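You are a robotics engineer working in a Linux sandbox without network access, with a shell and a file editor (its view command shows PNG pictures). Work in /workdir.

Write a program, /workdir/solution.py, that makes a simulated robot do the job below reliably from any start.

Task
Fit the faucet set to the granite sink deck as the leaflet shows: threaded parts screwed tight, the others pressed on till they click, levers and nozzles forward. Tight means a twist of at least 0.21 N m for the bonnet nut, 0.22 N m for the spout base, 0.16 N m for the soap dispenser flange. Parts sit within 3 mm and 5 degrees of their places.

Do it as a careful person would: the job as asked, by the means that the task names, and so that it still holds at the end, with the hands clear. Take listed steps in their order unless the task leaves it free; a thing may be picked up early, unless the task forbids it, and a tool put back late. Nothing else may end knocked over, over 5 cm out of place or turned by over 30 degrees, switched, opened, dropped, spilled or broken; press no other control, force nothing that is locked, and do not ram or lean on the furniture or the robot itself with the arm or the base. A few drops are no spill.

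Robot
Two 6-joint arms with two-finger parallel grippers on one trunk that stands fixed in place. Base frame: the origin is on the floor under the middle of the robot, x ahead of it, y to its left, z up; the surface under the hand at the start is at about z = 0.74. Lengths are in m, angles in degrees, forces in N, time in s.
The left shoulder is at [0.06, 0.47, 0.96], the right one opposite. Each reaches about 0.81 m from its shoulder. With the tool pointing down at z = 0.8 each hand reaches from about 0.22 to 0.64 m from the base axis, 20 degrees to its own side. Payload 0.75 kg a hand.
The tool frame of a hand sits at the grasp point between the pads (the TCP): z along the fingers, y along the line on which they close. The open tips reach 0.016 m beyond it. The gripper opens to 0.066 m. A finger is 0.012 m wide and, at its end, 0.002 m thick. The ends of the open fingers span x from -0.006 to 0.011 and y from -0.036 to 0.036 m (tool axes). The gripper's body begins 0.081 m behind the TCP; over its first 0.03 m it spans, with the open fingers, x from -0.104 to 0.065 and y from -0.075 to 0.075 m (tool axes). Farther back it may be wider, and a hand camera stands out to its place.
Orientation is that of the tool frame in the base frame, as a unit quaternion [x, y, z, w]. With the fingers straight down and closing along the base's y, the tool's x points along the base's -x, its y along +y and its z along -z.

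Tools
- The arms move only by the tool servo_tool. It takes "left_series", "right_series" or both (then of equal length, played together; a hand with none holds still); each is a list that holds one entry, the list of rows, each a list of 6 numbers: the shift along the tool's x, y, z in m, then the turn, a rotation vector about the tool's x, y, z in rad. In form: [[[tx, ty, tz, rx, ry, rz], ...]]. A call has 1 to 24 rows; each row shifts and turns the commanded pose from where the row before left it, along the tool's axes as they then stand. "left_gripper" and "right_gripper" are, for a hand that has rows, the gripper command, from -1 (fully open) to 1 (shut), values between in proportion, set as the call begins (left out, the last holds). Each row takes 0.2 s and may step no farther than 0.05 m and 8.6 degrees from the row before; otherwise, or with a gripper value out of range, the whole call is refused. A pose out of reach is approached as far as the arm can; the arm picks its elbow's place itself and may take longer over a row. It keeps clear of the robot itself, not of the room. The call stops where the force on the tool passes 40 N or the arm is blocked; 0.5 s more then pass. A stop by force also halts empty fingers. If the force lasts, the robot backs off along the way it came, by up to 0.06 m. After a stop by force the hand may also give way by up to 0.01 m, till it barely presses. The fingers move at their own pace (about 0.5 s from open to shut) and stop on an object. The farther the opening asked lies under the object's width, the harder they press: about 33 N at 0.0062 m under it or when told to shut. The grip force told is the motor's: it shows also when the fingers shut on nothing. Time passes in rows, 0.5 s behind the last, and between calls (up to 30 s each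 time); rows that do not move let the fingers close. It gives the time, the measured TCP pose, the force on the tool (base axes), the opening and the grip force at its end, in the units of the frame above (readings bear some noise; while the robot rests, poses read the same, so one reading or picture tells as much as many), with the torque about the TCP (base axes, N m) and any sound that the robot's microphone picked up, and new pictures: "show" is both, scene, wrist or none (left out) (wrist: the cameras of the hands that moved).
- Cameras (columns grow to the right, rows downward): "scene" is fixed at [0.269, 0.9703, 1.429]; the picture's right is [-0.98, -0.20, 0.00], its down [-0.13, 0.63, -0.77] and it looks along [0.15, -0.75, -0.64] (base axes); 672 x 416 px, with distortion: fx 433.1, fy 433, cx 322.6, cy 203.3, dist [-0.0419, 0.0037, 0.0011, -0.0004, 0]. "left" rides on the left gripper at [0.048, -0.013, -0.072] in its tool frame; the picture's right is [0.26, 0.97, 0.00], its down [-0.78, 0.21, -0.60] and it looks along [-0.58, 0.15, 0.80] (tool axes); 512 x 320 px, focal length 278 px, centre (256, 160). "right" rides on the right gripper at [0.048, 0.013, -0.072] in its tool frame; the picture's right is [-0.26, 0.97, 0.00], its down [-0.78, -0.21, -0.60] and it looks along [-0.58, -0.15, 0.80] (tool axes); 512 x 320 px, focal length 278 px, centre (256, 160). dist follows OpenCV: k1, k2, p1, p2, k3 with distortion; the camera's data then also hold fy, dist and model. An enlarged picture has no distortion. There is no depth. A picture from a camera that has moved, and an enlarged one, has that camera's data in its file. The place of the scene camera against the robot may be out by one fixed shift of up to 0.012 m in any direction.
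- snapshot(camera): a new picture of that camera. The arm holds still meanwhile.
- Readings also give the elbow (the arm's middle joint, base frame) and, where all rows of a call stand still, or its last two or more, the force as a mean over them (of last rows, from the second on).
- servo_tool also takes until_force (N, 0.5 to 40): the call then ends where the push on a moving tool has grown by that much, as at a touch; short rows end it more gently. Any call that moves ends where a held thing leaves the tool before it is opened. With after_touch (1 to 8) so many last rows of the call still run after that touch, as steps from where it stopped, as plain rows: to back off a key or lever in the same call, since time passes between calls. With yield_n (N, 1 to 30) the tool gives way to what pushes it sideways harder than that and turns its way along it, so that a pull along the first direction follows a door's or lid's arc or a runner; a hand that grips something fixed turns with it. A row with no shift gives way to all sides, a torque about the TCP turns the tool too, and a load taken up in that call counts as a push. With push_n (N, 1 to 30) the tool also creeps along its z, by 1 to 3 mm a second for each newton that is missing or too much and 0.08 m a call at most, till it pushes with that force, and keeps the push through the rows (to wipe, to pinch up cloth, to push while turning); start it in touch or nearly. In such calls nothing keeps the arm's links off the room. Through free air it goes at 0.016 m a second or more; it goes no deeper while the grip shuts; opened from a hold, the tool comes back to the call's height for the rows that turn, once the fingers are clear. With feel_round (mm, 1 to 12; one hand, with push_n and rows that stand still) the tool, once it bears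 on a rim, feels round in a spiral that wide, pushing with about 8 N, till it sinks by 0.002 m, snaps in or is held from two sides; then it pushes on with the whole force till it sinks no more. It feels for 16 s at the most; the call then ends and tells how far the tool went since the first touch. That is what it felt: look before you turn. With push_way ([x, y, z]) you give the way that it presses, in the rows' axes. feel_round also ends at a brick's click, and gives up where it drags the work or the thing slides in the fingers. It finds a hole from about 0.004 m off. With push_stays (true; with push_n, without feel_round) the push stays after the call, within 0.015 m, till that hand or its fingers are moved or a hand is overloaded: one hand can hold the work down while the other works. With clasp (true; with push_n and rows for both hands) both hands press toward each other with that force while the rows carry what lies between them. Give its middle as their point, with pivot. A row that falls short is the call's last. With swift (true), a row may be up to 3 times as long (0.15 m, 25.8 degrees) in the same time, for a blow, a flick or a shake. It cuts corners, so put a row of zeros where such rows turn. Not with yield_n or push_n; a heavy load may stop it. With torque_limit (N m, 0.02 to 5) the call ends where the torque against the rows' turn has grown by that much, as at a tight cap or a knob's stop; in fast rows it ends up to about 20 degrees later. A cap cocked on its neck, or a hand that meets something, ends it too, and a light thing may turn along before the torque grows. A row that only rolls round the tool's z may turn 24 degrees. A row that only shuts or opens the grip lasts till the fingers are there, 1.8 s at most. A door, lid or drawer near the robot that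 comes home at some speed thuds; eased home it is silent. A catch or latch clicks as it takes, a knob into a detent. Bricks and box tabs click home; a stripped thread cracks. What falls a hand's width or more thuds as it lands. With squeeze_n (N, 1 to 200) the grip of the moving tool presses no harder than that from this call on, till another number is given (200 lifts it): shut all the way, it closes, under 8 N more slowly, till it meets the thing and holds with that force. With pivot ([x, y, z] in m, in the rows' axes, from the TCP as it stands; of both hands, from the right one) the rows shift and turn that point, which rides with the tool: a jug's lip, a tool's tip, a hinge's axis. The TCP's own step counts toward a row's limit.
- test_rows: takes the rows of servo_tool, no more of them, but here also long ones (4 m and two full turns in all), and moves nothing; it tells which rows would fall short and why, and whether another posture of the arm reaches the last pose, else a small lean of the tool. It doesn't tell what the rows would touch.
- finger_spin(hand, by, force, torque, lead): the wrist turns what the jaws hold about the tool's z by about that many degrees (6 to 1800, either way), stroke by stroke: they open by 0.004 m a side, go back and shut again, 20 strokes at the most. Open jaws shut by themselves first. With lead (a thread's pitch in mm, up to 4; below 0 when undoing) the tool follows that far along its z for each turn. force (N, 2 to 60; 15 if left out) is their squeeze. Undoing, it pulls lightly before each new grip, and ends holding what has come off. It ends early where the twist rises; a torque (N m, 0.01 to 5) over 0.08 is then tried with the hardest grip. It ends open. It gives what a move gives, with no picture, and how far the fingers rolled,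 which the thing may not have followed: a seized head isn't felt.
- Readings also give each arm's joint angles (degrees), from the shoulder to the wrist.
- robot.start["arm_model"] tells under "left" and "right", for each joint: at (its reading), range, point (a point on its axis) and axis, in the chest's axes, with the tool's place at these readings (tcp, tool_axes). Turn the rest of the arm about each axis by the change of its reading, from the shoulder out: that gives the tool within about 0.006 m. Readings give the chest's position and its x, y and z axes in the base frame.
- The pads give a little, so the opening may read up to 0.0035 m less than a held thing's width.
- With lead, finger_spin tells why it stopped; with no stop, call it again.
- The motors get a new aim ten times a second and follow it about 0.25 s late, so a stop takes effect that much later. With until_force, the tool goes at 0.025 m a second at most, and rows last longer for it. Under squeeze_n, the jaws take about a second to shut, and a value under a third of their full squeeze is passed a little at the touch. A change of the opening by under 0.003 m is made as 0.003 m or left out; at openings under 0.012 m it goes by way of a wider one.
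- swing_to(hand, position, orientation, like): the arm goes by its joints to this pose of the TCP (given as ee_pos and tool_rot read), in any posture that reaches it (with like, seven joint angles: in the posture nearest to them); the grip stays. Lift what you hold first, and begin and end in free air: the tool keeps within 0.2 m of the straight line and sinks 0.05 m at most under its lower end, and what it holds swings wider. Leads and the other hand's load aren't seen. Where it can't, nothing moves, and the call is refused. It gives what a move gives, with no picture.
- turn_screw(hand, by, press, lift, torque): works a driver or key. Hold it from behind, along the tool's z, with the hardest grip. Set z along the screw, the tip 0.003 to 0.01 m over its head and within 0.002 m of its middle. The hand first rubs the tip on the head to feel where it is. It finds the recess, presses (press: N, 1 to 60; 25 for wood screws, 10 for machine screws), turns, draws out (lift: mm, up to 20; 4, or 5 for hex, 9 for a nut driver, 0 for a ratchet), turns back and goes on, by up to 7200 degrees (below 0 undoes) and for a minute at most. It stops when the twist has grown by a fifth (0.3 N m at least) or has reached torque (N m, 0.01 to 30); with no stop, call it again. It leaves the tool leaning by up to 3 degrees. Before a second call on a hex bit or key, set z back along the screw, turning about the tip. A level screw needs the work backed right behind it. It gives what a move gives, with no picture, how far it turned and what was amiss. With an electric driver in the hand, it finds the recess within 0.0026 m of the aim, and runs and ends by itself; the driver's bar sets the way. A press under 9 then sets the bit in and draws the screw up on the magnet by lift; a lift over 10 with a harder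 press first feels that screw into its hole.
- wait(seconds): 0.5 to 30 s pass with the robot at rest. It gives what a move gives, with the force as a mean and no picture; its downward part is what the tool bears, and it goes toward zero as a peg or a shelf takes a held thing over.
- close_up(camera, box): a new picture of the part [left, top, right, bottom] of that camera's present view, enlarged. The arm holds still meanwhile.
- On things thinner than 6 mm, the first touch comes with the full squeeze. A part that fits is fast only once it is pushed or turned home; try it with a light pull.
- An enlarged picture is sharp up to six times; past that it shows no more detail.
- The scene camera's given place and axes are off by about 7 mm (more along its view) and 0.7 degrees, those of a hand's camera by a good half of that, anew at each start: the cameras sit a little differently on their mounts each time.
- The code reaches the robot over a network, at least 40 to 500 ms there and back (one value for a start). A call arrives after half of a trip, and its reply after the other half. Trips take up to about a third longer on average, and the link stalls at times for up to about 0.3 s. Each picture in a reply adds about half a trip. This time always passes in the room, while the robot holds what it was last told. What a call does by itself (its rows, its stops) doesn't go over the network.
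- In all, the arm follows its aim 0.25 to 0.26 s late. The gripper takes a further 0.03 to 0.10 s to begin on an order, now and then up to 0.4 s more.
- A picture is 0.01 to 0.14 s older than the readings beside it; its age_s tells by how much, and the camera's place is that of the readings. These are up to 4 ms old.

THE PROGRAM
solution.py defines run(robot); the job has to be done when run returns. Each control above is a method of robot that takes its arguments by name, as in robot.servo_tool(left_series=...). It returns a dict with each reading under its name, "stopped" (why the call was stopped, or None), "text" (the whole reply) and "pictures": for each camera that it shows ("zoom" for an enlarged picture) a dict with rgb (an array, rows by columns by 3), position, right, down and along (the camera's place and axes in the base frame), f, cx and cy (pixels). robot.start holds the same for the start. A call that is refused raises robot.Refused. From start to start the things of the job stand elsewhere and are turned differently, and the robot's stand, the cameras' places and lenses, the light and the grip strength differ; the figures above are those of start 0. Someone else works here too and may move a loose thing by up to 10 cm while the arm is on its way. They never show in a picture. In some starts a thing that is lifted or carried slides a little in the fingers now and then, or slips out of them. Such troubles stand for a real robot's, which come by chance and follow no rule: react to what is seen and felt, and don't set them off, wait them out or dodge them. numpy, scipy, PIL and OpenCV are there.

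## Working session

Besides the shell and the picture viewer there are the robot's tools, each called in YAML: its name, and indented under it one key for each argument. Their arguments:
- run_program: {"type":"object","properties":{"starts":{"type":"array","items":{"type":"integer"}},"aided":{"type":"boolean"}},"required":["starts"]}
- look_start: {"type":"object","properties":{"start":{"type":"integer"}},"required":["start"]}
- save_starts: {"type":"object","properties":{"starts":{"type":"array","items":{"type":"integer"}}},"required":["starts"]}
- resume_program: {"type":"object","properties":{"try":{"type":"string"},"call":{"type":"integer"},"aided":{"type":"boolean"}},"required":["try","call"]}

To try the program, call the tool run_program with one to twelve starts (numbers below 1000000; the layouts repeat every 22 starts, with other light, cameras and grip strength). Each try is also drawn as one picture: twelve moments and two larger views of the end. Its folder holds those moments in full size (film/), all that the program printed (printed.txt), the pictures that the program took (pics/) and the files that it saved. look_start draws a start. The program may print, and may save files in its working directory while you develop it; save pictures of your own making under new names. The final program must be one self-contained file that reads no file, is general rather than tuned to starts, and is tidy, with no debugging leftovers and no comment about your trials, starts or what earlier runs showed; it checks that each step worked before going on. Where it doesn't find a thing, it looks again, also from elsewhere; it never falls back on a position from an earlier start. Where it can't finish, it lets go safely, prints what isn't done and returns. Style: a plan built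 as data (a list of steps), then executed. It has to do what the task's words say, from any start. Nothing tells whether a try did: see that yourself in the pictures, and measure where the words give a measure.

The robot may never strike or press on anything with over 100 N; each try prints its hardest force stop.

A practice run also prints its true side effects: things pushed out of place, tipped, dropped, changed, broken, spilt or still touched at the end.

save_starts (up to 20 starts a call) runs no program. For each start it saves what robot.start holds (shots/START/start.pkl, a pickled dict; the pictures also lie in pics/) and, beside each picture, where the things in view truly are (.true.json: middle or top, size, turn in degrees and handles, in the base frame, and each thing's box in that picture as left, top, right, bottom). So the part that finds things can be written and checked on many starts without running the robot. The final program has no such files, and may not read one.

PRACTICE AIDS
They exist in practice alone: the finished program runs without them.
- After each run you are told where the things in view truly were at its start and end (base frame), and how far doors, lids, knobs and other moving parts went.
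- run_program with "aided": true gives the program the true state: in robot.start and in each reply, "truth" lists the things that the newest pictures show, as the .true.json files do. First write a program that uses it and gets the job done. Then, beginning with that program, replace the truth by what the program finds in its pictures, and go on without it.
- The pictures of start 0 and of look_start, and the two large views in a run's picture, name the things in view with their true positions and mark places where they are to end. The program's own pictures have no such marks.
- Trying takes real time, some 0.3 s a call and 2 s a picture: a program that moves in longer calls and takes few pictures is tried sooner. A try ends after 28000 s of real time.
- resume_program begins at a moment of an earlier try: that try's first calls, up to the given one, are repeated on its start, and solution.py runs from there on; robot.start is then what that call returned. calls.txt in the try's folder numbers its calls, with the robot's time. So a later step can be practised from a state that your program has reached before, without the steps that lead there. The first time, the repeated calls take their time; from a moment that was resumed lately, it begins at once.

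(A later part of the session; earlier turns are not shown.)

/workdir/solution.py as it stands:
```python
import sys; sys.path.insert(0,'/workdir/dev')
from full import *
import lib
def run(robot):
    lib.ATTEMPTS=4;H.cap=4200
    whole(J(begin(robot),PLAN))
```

```bash
cd /workdir; ls; wc -l src/*.py; cat dev/build.py; cat dev/simall.sh
```

```text
dev
pics
runs
shots
solution.py
src
start0
tmp
   103 src/00_head.py
   259 src/10_arm.py
   202 src/15_shapes.py
   187 src/20_view.py
   135 src/30_fit.py
   133 src/40_scene.py
   101 src/45_find.py
   183 src/50_grasp.py
   200 src/60_route.py
   271 src/70_work.py
   204 src/72_survey.py
    46 src/75_plan.py
   321 src/80_fitter.py
   158 src/85_deck.py
   126 src/90_job.py
  2629 total
"""python3 dev/build.py -> writes the clean solution.py"""
import glob
open('/workdir/solution.py','w').write('\n\n'.join(open(f).read() for f in sorted(glob.glob('/workdir/src/*.py'))))
#!/bin/bash
cd /workdir; a=("$@"); n=${#a[@]}; h=$(( (n+1)/2 ))
OMP_NUM_THREADS=1 timeout 560 python3 dev/sim.py "${a[@]:0:h}" > tmp/simA.txt 2>&1 &
OMP_NUM_THREADS=1 timeout 560 python3 dev/sim.py "${a[@]:h}" > tmp/simB.txt 2>&1; wait; cat tmp/simA.txt tmp/simB.txt | grep -v '^$' | sed -E 's/ [0-4]s;/;/g'
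```

```bash
cd /workdir; (nohup dev/simall.sh 9:4 1:12 18:12 13:4 6:12 19:12 > tmp/sim_now.txt 2>&1 &); cat src/00_head.py src/10_arm.py
```

```text
"""Fits the faucet set to the granite sink deck.

The robot first calibrates both arms and hand cameras from overlapping pictures of the table, and finds
the deck and the parts by matching shape models to those pictures. It then works through PLAN. Each part
is looked at again, grasped with a tool tilt that can reach its station, measured in the fingers, pressed
or screwed home, and checked. Lengths are in m and angles in rad, unless a name says otherwise.
"""
import contextlib
import copy
import itertools
import math
import operator
from dataclasses import dataclass

import cv2
import numpy as np
from scipy import ndimage
from scipy.optimize import linear_sum_assignment
from scipy.spatial import ConvexHull, cKDTree
from scipy.spatial.transform import Rotation

MM = 0.001
DEG = math.pi / 180
UP = np.array([0.0, 0.0, 1.0])
TABLE = 0.74


class Failed(Exception):
    """A step did not work."""


class Lost(Failed):
    """A thing is not where it was last seen."""


# ---------------------------------------------------------------- poses (4 x 4 matrices)

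def turn(axis, angle):
    """Pose that turns about x (0), y (1) or z (2); the angle may be an array."""
    angle = np.asarray(angle, float)
    pose = np.broadcast_to(np.eye(4), angle.shape + (4, 4)).copy()
    i, j = (axis + 1) % 3, (axis + 2) % 3
    pose[..., i, i] = pose[..., j, j] = np.cos(angle)
    pose[..., j, i] = np.sin(angle)
    pose[..., i, j] = -np.sin(angle)
    return pose


def shift(x=0.0, y=0.0, z=0.0):
    offset = np.stack(np.broadcast_arrays(x, y, z), -1)
    pose = np.broadcast_to(np.eye(4), offset.shape[:-1] + (4, 4)).copy()
    pose[..., :3, 3] = offset
    return pose


def from_step(step):
    """Pose from six numbers: a shift and a rotation vector."""
    step = np.asarray(step)
    pose = shift(step[..., 0], step[..., 1], step[..., 2])
    pose[..., :3, :3] = Rotation.from_rotvec(step[..., 3:]).as_matrix()
    return pose


def to_step(pose):
    return np.r_[pose[:3, 3], Rotation.from_matrix(pose[:3, :3]).as_rotvec()]


def inverse(pose):
    return np.linalg.inv(pose)


def about(frame, motion):
    """A motion that is given in a frame, as seen from outside."""
    return frame @ motion @ inverse(frame)


def apply(pose, points):
    return points @ np.swapaxes(pose[..., :3, :3], -1, -2) + pose[..., None, :3, 3]


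def unit(vectors):
    return vectors / np.maximum(np.linalg.norm(vectors, axis=-1, keepdims=True), 1e-12)


def thinned(points, spacing):
    return points[np.unique(np.floor(points / spacing), axis=0, return_index=True)[1]]


def wrap(angle, period=2 * math.pi):
    return (angle + period / 2) % period - period / 2


def heading(pose):
    return math.atan2(pose[1, 0], pose[0, 0])


def angle_between(a, b):
    return math.acos(np.clip(unit(a) @ unit(b), -1, 1))


def hand_down(yaw, tilt):
    """Tool orientation: fingers down, then leaning by tilt so that they point along the bearing yaw."""
    return turn(2, yaw) @ turn(1, math.pi - np.asarray(tilt))
# ---------------------------------------------------------------- arms

GRIP_OPEN = 0.066
STILL = [0.0] * 6
# How far a joint stays behind its command: by friction, by friction for each N m of load, and by sagging under it.
FRICTION = np.array([0.13, 0.43, 0.33, 0.1, 0.17, 0.17]) * DEG
FRICTION_BY_LOAD = np.array([0, 0.085, 0, 0, 0, 0]) * DEG
SAG = np.array([0, 0.18, 0.09, 0.5, 0.5, 0]) * DEG
REVERSAL = np.array([0.3, 0.08, 0.3, 0.3, 0.3, 0.3]) * DEG
STIFFNESS = np.array([155, 250, 330, 50, 100, 20])


class Arm:
    """One arm. Joint vectors are true angles: the readings plus the calibrated offsets and sag."""

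    def __init__(self, robot, name):
        self.robot, self.name = robot, name
        self.side = 1 if name == "left" else -1
        model = robot.start["arm_model"][name]
        self.used = [i for i, (low, high) in enumerate(model["range"]) if high > low]
        self.signs = np.array([-self.side, 1, 1, -self.side, 1, -self.side])
        self.limits = np.radians(model["range"])[self.used] + np.outer([5, 1.5, 5, 5, 5, 5], [1, -1]) * DEG
        shoulder, elbow, wrist = np.array(model["point"])[self.used][[1, 2, 4]]
        self.shoulder = shoulder + robot.start["chest position"]
        self.upper = np.linalg.norm(elbow - shoulder)
        self.fore = np.linalg.norm(wrist - elbow)
        self.hand = np.linalg.norm(model["tcp"] - wrist)
        self.crank = angle_between(elbow - shoulder, UP) - model["at"][self.used[1]] * DEG
        self.errors, self.clicks = np.zeros(len(ERROR_SPREAD)), 0
        self.note(robot.start)
        self.goal, self.way, self.trim, self.push, self.burden = self.q, np.zeros(6), np.zeros(3), 0.0, 0.0
        self.aim, self.aim_known, self.cut_short = self.aim_for(self.goal), False, False
        self.grip = -1.0
        self.sample = View(self, robot.start["pictures"][name])

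    # -- kinematics

    def chain(self, q):
        """Frames of the six joints and of the tool; q may be an array of joint vectors."""
        q = np.moveaxis(np.asarray(q), -1, 0)
        base = shift(*self.shoulder) @ turn(2, q[0])
        upper = base @ turn(1, q[1])
        elbow = upper @ shift(self.upper * math.sin(self.crank), 0, self.upper * math.cos(self.crank)) @ turn(1, q[2])
        fore = elbow @ shift(z=self.fore) @ turn(2, q[3])
        wrist = fore @ turn(1, q[4])
        roll = wrist @ turn(2, q[5])
        return base, upper, elbow, fore, wrist, roll, roll @ shift(z=self.hand)

    def solve(self, tool, near=None):
        """Joint angles for tool poses (NaN where out of reach), with the wrist posture closest to near."""
        wrist = tool[..., :3, 3] - self.hand * tool[..., :3, 2] - self.shoulder
        cosine = ((wrist ** 2).sum(-1) - self.upper ** 2 - self.fore ** 2) / (2 * self.upper * self.fore)
        bend = np.arccos(np.where(np.abs(cosine) <= 1, cosine, np.nan))
        bearing = np.arctan2(wrist[..., 1], wrist[..., 0])
        lean = (np.arctan2(np.hypot(wrist[..., 0], wrist[..., 1]), wrist[..., 2])
                - np.arctan2(self.fore * np.sin(bend), self.upper + self.fore * np.cos(bend)))
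        rest = turn(1, -lean - bend) @ turn(2, -bearing) @ tool
        q = np.stack([bearing, lean - self.crank, bend + self.crank, np.arctan2(rest[..., 1, 2], rest[..., 0, 2]),
                      np.arccos(np.clip(rest[..., 2, 2], -1, 1)), np.arctan2(rest[..., 2, 1], -rest[..., 2, 0])], -1)
        flipped = wrap(q * [1, 1, 1, 1, -1, 1] + [0, 0, 0, math.pi, 0, math.pi])
        if near is None:
            flip = np.abs(q[..., 3]) > 115 * DEG
        else:
            flip = np.abs(wrap(flipped - near)[..., 3]) < np.abs(wrap(q - near)[..., 3])
        return np.where(flip[..., None], flipped, q)

    def reaches(self, q):
        """Within the joint limits, and with the elbow neither stretched nor folded."""
        inside = ((q > self.limits[:, 0]) & (q < self.limits[:, 1])).all(-1)
        return inside & (q[..., 2] > self.crank + 16 * DEG) & (q[..., 2] < 155 * DEG)

    def comfortable(self, q):
        """Within reach, and away from the straight wrist."""
        return self.reaches(q) & (np.abs(q[..., 4]) > 14 * DEG)

    def axes(self, q):
        frames = self.chain(q)
        return (np.array([frame[..., :3, 3] for frame in frames[:6]]),
                np.array([frame[..., :3, k] for frame, k in zip(frames, (2, 1, 1, 2, 1, 2))]), frames[-1])

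    def levers(self, q):
        """How far the tool sinks for a unit turn of each joint."""
        pivots, axes, tool = self.axes(q)
        return -np.cross(axes, tool[:3, 3] - pivots)[:, 2]

    def loads(self, q, *carried):
        """Rough torque on each joint (N m) from the arm's own weight, and from what it carries (link, middle, weight)."""
        pivots, axes, tool = self.axes(q)
        weights = [(1, (pivots[1] + pivots[2]) / 2, 8.0), (2, (pivots[2] + pivots[4]) / 2, 8.0),
                   (5, pivots[4] + 0.09 * tool[..., :3, 2] - 0.01 * tool[..., :3, 0], 9.0), *carried]
        return np.array([sum((axes[j] * np.cross(middle - pivots[j], -weight * UP)).sum(-1)
                             for link, middle, weight in weights if link >= j) for j in range(6)])

    def reading_error(self, read):
        loads = self.loads(read)
        return self.errors[:6] + self.errors[6:12] * loads + self.errors[12:18] * np.tanh(loads / 0.05)

    @property
    def q(self):
        return self.read + self.reading_error(self.read)

    @property
    def pose(self):
        return self.chain(self.q)[-1]

    @property
    def target(self):
        """The pose at which the tool is meant to be."""
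        return self.chain(self.goal)[-1]

    @property
    def give(self):
        """How far the tool yields upward for each newton."""
        return (self.levers(self.goal) ** 2 / STIFFNESS).sum()

    # -- motion

    def note(self, reply):
        """Takes over the readings of a reply."""
        self.reply = reply
        tool = shift(*reply[self.name + "_ee_pos"])
        tool[:3, :3] = Rotation.from_quat(reply[self.name + "_tool_rot"]).as_matrix()
        coarse = np.radians(reply[self.name + "_joint angles"])[self.used] * self.signs
        pivots, axes, rough = self.axes(coarse)
        moves = np.cross(axes, rough[:3, 3] - pivots).T
        self.read = coarse + moves.T @ np.linalg.solve(moves @ moves.T + 0.01 * np.eye(3), tool[:3, 3] - rough[:3, 3])
        self.force = np.array(reply.get(self.name + "_mean force", reply[self.name + "_wrist_force"]))
        self.torque = np.array(reply[self.name + "_torque"])
        self.gap = reply[self.name + "_finger_gap"]
        sounds = reply.get("heard") or ""
        self.clicks += sounds.count("snap") + sounds.count("click") - sounds.count("pop")
        return reply

    def aim_for(self, q):
        """The pose to command so that the soft joints, moving their present way, get to q."""
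        loads = self.loads(q)
        lead = (FRICTION + FRICTION_BY_LOAD * np.abs(loads)) * self.way - SAG * loads
        lead += self.levers(q) * (self.push - self.burden) / STIFFNESS
        return shift(*self.trim) @ self.chain(q - self.reading_error(q - self.errors[:6]) + lead)[-1]

    def call(self, rows, **options):
        """One servo call. If it is cut short, the robot's command goes on from the measured pose."""
        reply = self.note(self.robot.servo_tool(**{self.name + "_series": [rows], self.name + "_gripper": self.grip}, **options))
        self.cut_short = bool(reply["stopped"]) or "out of reach" in reply["text"]
        if self.cut_short:
            self.goal, self.aim, self.aim_known, self.push = self.q, self.chain(self.read)[-1], False, 0.0
        return reply

    def play(self, path, rest=2, show="none", resumes=3, **options):
        """Moves through joint vectors that lie close together, one row for each.

        A soft load may seem to leave the fingers for a moment; unless they then close further, the move goes on.
        """
        rows, gap = [], self.gap
        for q in path:
            self.way = np.clip(self.way + (q - self.goal) / REVERSAL, -1, 1)
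            if self.push:
                self.way[1:3] = np.sign(self.push)
            self.goal, aim = q, self.aim_for(q)
            step = to_step(inverse(self.aim) @ aim)
            count = int(max(np.linalg.norm(step[:3]) / 0.048, np.linalg.norm(step[3:]) / (8.4 * DEG))) + 1
            poses = [from_step(step * k / count) for k in range(count + 1)]
            rows += [to_step(inverse(a) @ b).tolist() for a, b in zip(poses, poses[1:])]
            self.aim = aim
        rows += [STILL] * rest
        for first in range(-(-len(rows) % 24), len(rows), 24):
            self.call(rows[max(first, 0):first + 24], show=show if first + 24 == len(rows) else "none", **options)
            if self.cut_short:
                break
        if resumes and "left the tool" in (self.reply["stopped"] or "") and abs(self.gap - gap) < 2.5 * MM:
            nearest = np.abs(np.subtract(path, self.goal)).max(1).argmin()
            return self.play(path[nearest:], rest, show, resumes - 1, **options)
        return self.reply

    def journey(self, path, **options):
        """Like play, but swings through the stretches with a straight wrist, which rows can't always pass."""
        straight = np.abs(np.array(path)[:, 4]) < 10 * DEG
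        if not straight.any() or straight[-1]:
            return self.play(path, **options)
        first = straight.argmax()
        after = first + straight[first:].argmin()
        self.play(path[:first])
        if self.cut_short:
            return self.reply
        if not self.swing(path[after]):
            return self.play(path[first:], **options)
        return self.journey(path[after:], **options)

    def legs(self, vias):
        """Joint vectors from the present goal through the vias, about a row apart."""
        path = [self.goal]
        for q in vias:
            tools = self.chain(np.linspace(path[-1], q, 9))[-1]
            steps = np.array([to_step(step) for step in inverse(tools[:-1]) @ tools[1:]])
            rows = max(np.linalg.norm(steps[:, :3], axis=1).max() / 0.04, np.linalg.norm(steps[:, 3:], axis=1).max() / (7.5 * DEG))
            path += list(np.linspace(path[-1], q, int(8 * rows) + 2)[1:])
        return path[1:]

    def through(self, tools):
        """Joint vectors for a series of tool poses."""
        path = [self.goal]
        for tool in tools:
            path.append(self.solve(tool, path[-1]))
        if np.isnan(path).any():
            raise Failed("out of reach")
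        return path[1:]

    def glide(self, tool, step=0.012, **options):
        """Moves the tool in a straight line."""
        start = self.target
        change = to_step(inverse(start) @ tool)
        count = int(max(np.linalg.norm(change[:3]), np.linalg.norm(change[3:]) * 0.15) / step) + 1
        return self.play(self.through([start @ from_step(change * (k + 1) / count) for k in range(count)]), **options)

    def learn_trim(self, gain=(0.7, 0.7, 0.7)):
        """Corrects the following commands by what the arm now falls short of its goal."""
        self.trim = self.trim + np.multiply(gain, (self.target - self.pose)[:3, 3])

    def approach(self, tool, way):
        """Comes up to a pose along a way, with stops at which the aim is corrected; returns False if something holds the tool back."""
        for distance in (0.016, 0.006, 0):
            self.glide(shift(*-distance * way) @ tool, step=0.008 if distance else 0.004)
            if self.cut_short or (self.target - self.pose)[:3, 3] @ way > 5 * MM + distance / 8:
                return False
            if distance:
                self.learn_trim()
        return True

    def ease(self):
        """Takes a downward push off."""
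        self.push = 0
        self.glide(shift(z=(self.pose - self.target)[2, 3] - MM) @ self.target)

    def swing(self, q):
        """Goes to q by the joints, which also makes the commanded pose known again; returns False if that is refused."""
        self.trim, self.push = np.zeros(3), 0.0
        aim = self.aim_for(q)
        like = np.zeros(7)
        like[self.used] = np.degrees(q * self.signs)
        try:
            self.note(self.robot.swing_to(hand=self.name, position=aim[:3, 3].tolist(), like=like.tolist(),
                                          orientation=Rotation.from_matrix(aim[:3, :3]).as_quat().tolist()))
        except self.robot.Refused:
            return False
        self.goal, self.aim, self.aim_known = q, aim, True
        return True

    def set_gap(self, gap):
        self.grip = float(np.clip(1 - 2 * gap / GRIP_OPEN, -1, 1))

    def fingers(self, gap, **options):
        self.set_gap(gap)
        return self.call([STILL] * 2, **options)

    def view(self):
        """The picture that came with the last move, or a new one."""
        if self.name not in self.reply["pictures"]:
            self.call([STILL], show="wrist")
        return View(self, self.reply["pictures"][self.name])
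```

```bash
cd /workdir; cat src/70_work.py src/75_plan.py
```

```text
# ---------------------------------------------------------------- handling parts

LIFTS = np.array([25, 50, 90, 140, 200, 260]) * MM
FOUND = 0.25


def corners(shape):
    return np.array(list(itertools.product(*zip(shape.low, shape.high))))


class Handler:
    """Moves one arm at a time, takes parts and lets go of them."""

    def __init__(self, robot):
        self.arms = [Arm(robot, "left"), Arm(robot, "right")]
        self.scene = Scene()
        self.router = Router(self.scene, self.arms)
        self.random = np.random.default_rng(0)
        self.arm = None
        self.load = self.hold = self.grip = None
        self.second_looks = 0

    # -- getting about

    def use(self, arm):
        if self.arm is not arm:
            self.park()
        self.arm = arm

    def park(self):
        self.travel(shift(0.22, 0.55 * self.arm.side, 1.12) @ hand_down(0, 0))

    def clear(self, path, relief, margin=3):
        """Whether the hand and its load keep clear of all things along a path of joint vectors."""
        points = self.scene.hand.points(self.arm.gap)
        if self.load:
            points = np.vstack([points, apply(self.hold, self.load.shape.sparse)])
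        else:
            points = np.vstack([points, self.scene.hand.points((1 - self.arm.grip) / 2 * GRIP_OPEN)[:-len(self.scene.hand.body)]])
        points = apply(self.arm.chain(path)[-1], points)
        return (points[..., 2].min() > relief.table + relief.margins[margin] and points[..., 0].min() > 0.02
                and not relief.touches(points, margin).any())

    def column(self, q, relief):
        """Joint vectors that lift the hand from q stage by stage, drawn in or out as far as the reach and the load demand."""
        arm, stages, drawn = self.arm, [q], 0.0
        tool = arm.chain(q)[-1]
        inward = unit((arm.shoulder - tool[:3, 3]) * [1, 1, 0])
        for lift in LIFTS:
            draws = drawn + 0.015 * bool(arm.burden) + np.array(sorted(np.arange(-0.06, 0.1, 0.005), key=abs))
            options = arm.solve(shift(*(lift * UP + draws[:, None] * inward).T) @ tool, stages[-1])
            fine = np.flatnonzero(arm.reaches(options))
            if not len(fine) or self.clear(stages[-1][None], relief, 1) and not self.clear(np.linspace(stages[-1], options[fine[0]], 4), relief, 0):
                break
            stages, drawn = stages + [options[fine[0]]], draws[fine[0]]
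        return stages

    def levelled(self, path):
        """A path with the wrist so changed that the load leans no more than it has to, as far as the wrist can."""
        arm = self.arm
        tools = arm.chain(path)[-1]
        axes = (tools @ self.hold)[:, :3, 2]
        wanted = unit(np.linspace(axes[0], axes[-1], len(path)))
        turns = unit(np.cross(axes, wanted)) * np.arccos(np.clip((axes * wanted).sum(1, keepdims=True), -1, 1))
        wrists = shift(*(tools @ shift(z=-arm.hand))[:, :3, 3].T)
        for share in (1, 0.75, 0.5, 0.25):
            level = arm.solve(about(wrists, from_step(np.hstack([0 * turns, share * turns]))) @ tools, path)
            if arm.reaches(level)[1:-1].all() and np.abs(np.diff(level, axis=0)).max() < 25 * DEG:
                return level
        return path

    def way_to(self, start, end, relief):
        """Via points that go up from the start, across and down to the end; None if there are none."""
        ups, downs = self.column(start, relief), self.column(end, relief)
        for i, j in sorted(itertools.product(range(len(ups)), range(len(downs))), key=sum):
            near = np.abs(ups[i] - downs[j]).max() < 15 * DEG
            across, careful = np.linspace(ups[i], downs[j], 8 if near else 30), self.arm.burden and not near
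            across = self.levelled(across) if careful else across
            if self.clear(across, relief, 2 if near else 3):
                return (ups[1:i + 1] + ups[i:i + 1] * (i > 0) + list(across[1:-1] if careful else [])
                        + downs[j:j + 1] * (j > 0) + downs[j::-1])
        return None

    def travel(self, tool, **options):
        arm, relief = self.arm, self.scene.relief(self.load)
        end = arm.solve(tool)
        if np.isnan(end).any():
            raise Failed("out of reach")
        if not arm.aim_known:
            arm.swing(arm.goal)
        vias = self.way_to(arm.goal, end, relief)
        if vias is None:
            home = arm.solve(shift(0.3, 0.25 * arm.side, 1.1) @ hand_down(-0.5 * arm.side, 0.2))
            halves = self.way_to(arm.goal, home, relief), self.way_to(home, end, relief)
            if None in halves:
                raise Failed("no free way")
            vias = halves[0] + halves[1]
        arm.trim = np.zeros(3)
        arm.journey(arm.legs(vias), **options)
        self.feel_load()
        if arm.cut_short:
            raise Lost("the arm was stopped on its way")

    def reach(self, tool):
        """Goes up and round to a tool pose nearby if something stands in the straight way to it."""
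        arm = self.arm
        if not self.clear(np.linspace(arm.goal, arm.solve(tool, arm.goal), 12), self.scene.relief(self.load), 1):
            self.travel(tool)

    def standoff(self, tool):
        """The tool pose drawn back along the fingers until the hand is clear of all things, as far as the arm can."""
        arm, relief = self.arm, self.scene.relief()
        backs = tool @ shift(z=-np.array([0.025, 0.035, 0.05, 0.065, 0.08, 0.11]))
        for margin, (back, q) in itertools.product((2, 1, 0), zip(backs, arm.solve(backs, arm.solve(tool)))):
            if arm.reaches(q) and self.clear(q[None], relief, margin):
                return back
        return backs[1]

    def back_off(self):
        with contextlib.suppress(Failed):
            self.arm.glide(self.standoff(self.arm.target), step=0.008)

    # -- looking

    @staticmethod
    def places_near(tool, rises):
        """Tool poses above and behind the given one, and how far off each is."""
        back = unit(tool[:3, 0] * [1, 1, 0])
        offsets = np.array(list(itertools.product(range(-45, 130, 15), range(-30, 35, 15), rises))) * MM
        offsets = offsets @ [back, np.cross(UP, back), UP]
        return list(zip(shift(*offsets.T) @ tool, 4 * np.linalg.norm(offsets, axis=1)))

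    def cameras(self, arm, yaws, tilts):
        """Tool poses at the origin, and for each the place of the camera and its free line of sight."""
        tools = hand_down(yaws * DEG, tilts * DEG) @ turn(0, self.random.uniform(-15, 15, len(yaws)) * DEG)
        cameras = tools @ inverse(arm.sample.tool) @ arm.sample.pose
        return tools, cameras[:, :3, 3], unit(cameras[:, :3, 2] - 0.15 * cameras[:, :3, 1])

    def places_round(self, thing):
        """Tool poses of any orientation that look obliquely at a thing, and how awkward each is."""
        arm, count = self.arm, 900
        tools, eyes, sights = self.cameras(arm, self.random.uniform(-180, 180, count), self.random.uniform(-75, 35, count))
        farther = self.random.uniform(0, 0.1, count)
        tools = shift(*(thing.middle - eyes - (0.11 + 1.5 * thing.shape.radius + farther)[:, None] * sights).T) @ tools
        awkward = 0.5 + 1.5 * farther + 0.5 * np.abs(sights[:, 2] + 0.72)
        return list(zip(*(values[arm.comfortable(arm.solve(tools))] for values in (tools, awkward))))

    def lookout(self, places, points, blockers=(), margin=3):
        """Of (tool pose, cost), the free pose from which the camera best sees the points past the fingers and the load."""
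        arm, relief = self.arm, self.scene.relief(self.load)
        view = arm.sample.with_gap(arm.gap if self.load else (1 - arm.grip) / 2 * GRIP_OPEN)
        views = [view.within(view.tool @ inverse(tool)) for tool, _ in places]
        hopes = np.array([moved.shows(points).mean() - cost for moved, (_, cost) in zip(views, places)])
        options = []
        for index in np.argsort(-hopes):
            if options and (len(options) > 50 or hopes[index] < max(options, key=MERIT)[0]):
                break
            tool, cost = places[index]
            q = arm.solve(tool)
            if arm.comfortable(q) and self.clear(q[None], relief, margin):
                in_front = list(blockers) + ([(self.load.shape, tool @ self.hold)] if self.load else [])
                options.append((views[index].shows(points, in_front).mean() - cost, tool))
        if not options:
            raise Failed("no place to look from")
        return max(options, key=MERIT)[1]

    def look_at(self, thing, tool=None, steepness=0.0):
        """A view of the thing, from near a tool pose if that shows enough of it, and rather not flatter than a slope."""
        points, eye = apply(thing.pose, thing.shape.sparse), (inverse(self.arm.sample.tool) @ self.arm.sample.pose)[:, 3]
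        places = self.places_round(thing) + (self.places_near(tool, (30, 50, 70, 100)) if tool is not None else [])
        places = [(place, cost + 2 * max(steepness - unit((place @ eye)[:3] - thing.middle)[2], 0)) for place, cost in places]
        self.arm.set_gap(GRIP_OPEN)
        self.travel(self.lookout(places, points[::len(points) // 60 + 1], self.scene.around(thing.middle, thing)), show="wrist")
        return self.arm.view()

    def sight(self, thing, view):
        """Corrects the pose of a resting thing."""
        lean = 0.2 if thing.pose[2, 2] > 0.999 and thing.kind != "spout" else 1.5
        pose, score = locate(thing.shape, thing.pose, [view], (3.5, 3.5, 1.2, lean, lean, 5),
                             others=self.scene.around(thing.middle, thing))
        if score < FOUND:
            raise Lost(f"the {thing.kind} is not where it was")
        thing.pose = pose

    @property
    def squash(self):
        """How a soft load is narrowed between the fingers."""
        squashed = self.grip.shut and self.arm.gap < (self.grip.shut + 2.5) * MM
        return np.diag([1, self.arm.gap / (self.grip.width * MM) if squashed else 1, 1, 1])

    def measure_hold(self):
        """Finds how the load lies in the fingers, as far as it can be seen."""
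        arm, load = self.arm, self.load
        view = arm.view().enlarged(apply(arm.pose @ self.hold, corners(load.shape)))
        others = [(shape, inverse(view.tool) @ pose) for shape, pose in self.scene.around(view.tool[:3, 3], load)]
        guesses = [(0.06, (1.2, 0.4, 1.2, 1, 1.5, 1), PADS), (0, (3.5, 0.4, 3.5, 1.5, 7, 2), PADS)]
        if not self.router.grasps(load).round:
            guesses.append((0, (1, 1, 1, 1, 1, 9), self.hold @ shift(z=self.grip.low * MM)))
        fits = [(locate(load.shape, self.squash @ self.hold, [view.within(view.tool)], spread, frame, others), favour)
                for favour, spread, frame in guesses]
        (fitted, score), _ = max(fits, key=lambda fit: fit[0][1] + fit[1])
        if 0 < score < FOUND:
            self.doubt_load()
        self.hold = fitted @ inverse(self.squash @ self.hold) @ self.hold

    def doubt_load(self):
        """Gives up on a load that is not seen where it should be. A soft one is first squeezed, to feel if it is there at all."""
        if self.grip.shut:
            self.arm.fingers((self.grip.shut - 8) * MM)
            self.feel_load(self.arm.reply[self.arm.name + "_grip_force"] < 2)
        raise Failed(f"the {self.load.kind} lies badly in the fingers")

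    def feel_load(self, gone=False):
        if self.load and (gone or self.arm.gap < max(self.grip.width * (0.6 if self.grip.shut else 1) - 8, 2) * MM):
            kind, self.load, self.arm.burden = self.load.kind, None, 0.0
            raise Lost(f"the {kind} is not in the fingers")

    # -- taking and letting go

    def aim_at(self, thing, move):
        """Looks at a thing from near the grasp; returns False if it has shifted so far that the move has to be planned anew."""
        self.use(move.arm)
        planned = thing.pose @ move.grasp
        self.sight(thing, self.look_at(thing, planned, 0.7 if abs(thing.pose[2, 2]) < 0.5 else 0.5))
        shifted = np.linalg.norm((thing.pose @ move.grasp - planned)[:3, 3]) > (5 + 3 * self.second_looks) * MM
        self.second_looks = self.second_looks + 1 if shifted else 0
        return not shifted

    def grab(self, thing, move):
        arm, tool = self.arm, thing.pose @ move.grasp
        arm.set_gap(move.grip.gap)
        self.travel(self.standoff(tool))
        if not arm.approach(tool, tool[:3, 2]):
            raise Lost(f"the fingers met something on their way to the {thing.kind}")
        for gap in move.grip.shut + np.array([7, 3.5, 0]) if move.grip.shut else [0]:
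            arm.fingers(gap * MM)
        self.load, self.hold, self.grip = thing, inverse(arm.pose) @ thing.pose, move.grip
        self.hold[1, 3], arm.clicks = inverse(move.grasp)[1, 3], 0
        self.feel_load()

    def lift(self):
        self.arm.burden = self.router.grasps(self.load).weight
        self.arm.glide(shift(z=0.048) @ self.arm.target, step=0.008, show="wrist")
        self.feel_load()
        self.measure_hold()

    def let_go(self):
        arm = self.arm
        if self.load.loose:
            self.load.pose = arm.pose @ self.hold
        self.load, arm.burden = None, 0.0
        arm.fingers(self.grip.gap)
        if not arm.aim_known:
            arm.swing(arm.q)
        self.back_off()

    def set_down(self, pose):
        thing, tool = self.load, pose @ inverse(self.hold)
        self.travel(shift(z=0.03) @ tool)
        if not self.arm.approach(shift(z=-MM) @ tool, -UP):
            self.arm.ease()
        self.let_go()
        thing.pose = shift(*((thing.pose - pose)[:3, 3] * [1, 1, 0])) @ pose

    def pick_up(self, thing, move):
        """Takes and lifts a thing; returns False if the move has to be planned anew."""
        if not self.aim_at(thing, move):
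            return False
        self.grab(thing, move)
        self.lift()
        return True
# ---------------------------------------------------------------- the plan

@dataclass(frozen=True)
class Step:
    """A part and its station, and how it is fastened there.

    Three heights over the deck (mm) tell where the part first meets its seat, how far it slides in under a
    light touch, and where it is home. It is screwed to a twist (N m), or pressed with up to a push (N), till it
    clicks if it has a catch. A ring is slipped on, and a part that swivels can still be turned in its seat.
    A part whose foot the holding hand can't see is watched from the other hand.
    """
    part: str
    station: str
    entry: float
    slides: float
    seat: float
    twist: float = 0.0
    push: float = 33.0
    clicks: bool = False
    ring: bool = False
    swivels: bool = False
    watched: bool = False


PLAN = [
    Step("gasket", "spout stud", 25, 12, 0, push=12, ring=True),
    Step("blue cartridge", "cold valve", 22, 18.5, 1),
    Step("red cartridge", "hot valve", 22, 18.5, 1),
    Step("spout base", "spout stud", 25, 8, 3, twist=0.22),
    Step("nut", "cold valve", 25, 21, 13, twist=0.21),
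    Step("nut", "hot valve", 25, 21, 13, twist=0.21),
    Step("escutcheon", "cold valve", 29, 0, 0, push=12),
    Step("escutcheon", "hot valve", 29, 0, 0, push=12),
    Step("cold lever", "cold valve", 57, 43, 37, clicks=True),
    Step("hot lever", "hot valve", 57, 43, 37, clicks=True),
    Step("blue button", "cold valve", 69, 65.5, 62, clicks=True),
    Step("red button", "hot valve", 69, 65.5, 62, clicks=True),
    Step("cap", "air gap body", 34, 28, 22, clicks=True),
    Step("cover", "air gap body", 38, 8, 0, clicks=True),
    Step("flange", "soap stud", 15, 8, 0, twist=0.16),
    Step("holder", "sprayer hole", 0, -8, -14, clicks=True),
    Step("pump", "soap stud", 4, -28, -28, push=10),
    Step("pump head", "soap stud", 50, 45, 39, clicks=True, swivels=True),
    Step("sprayer", "sprayer hole", 26, -4, -4, push=10, swivels=True),
    Step("spout", "spout stud", 43, 19, 14, clicks=True, watched=True),
]
```

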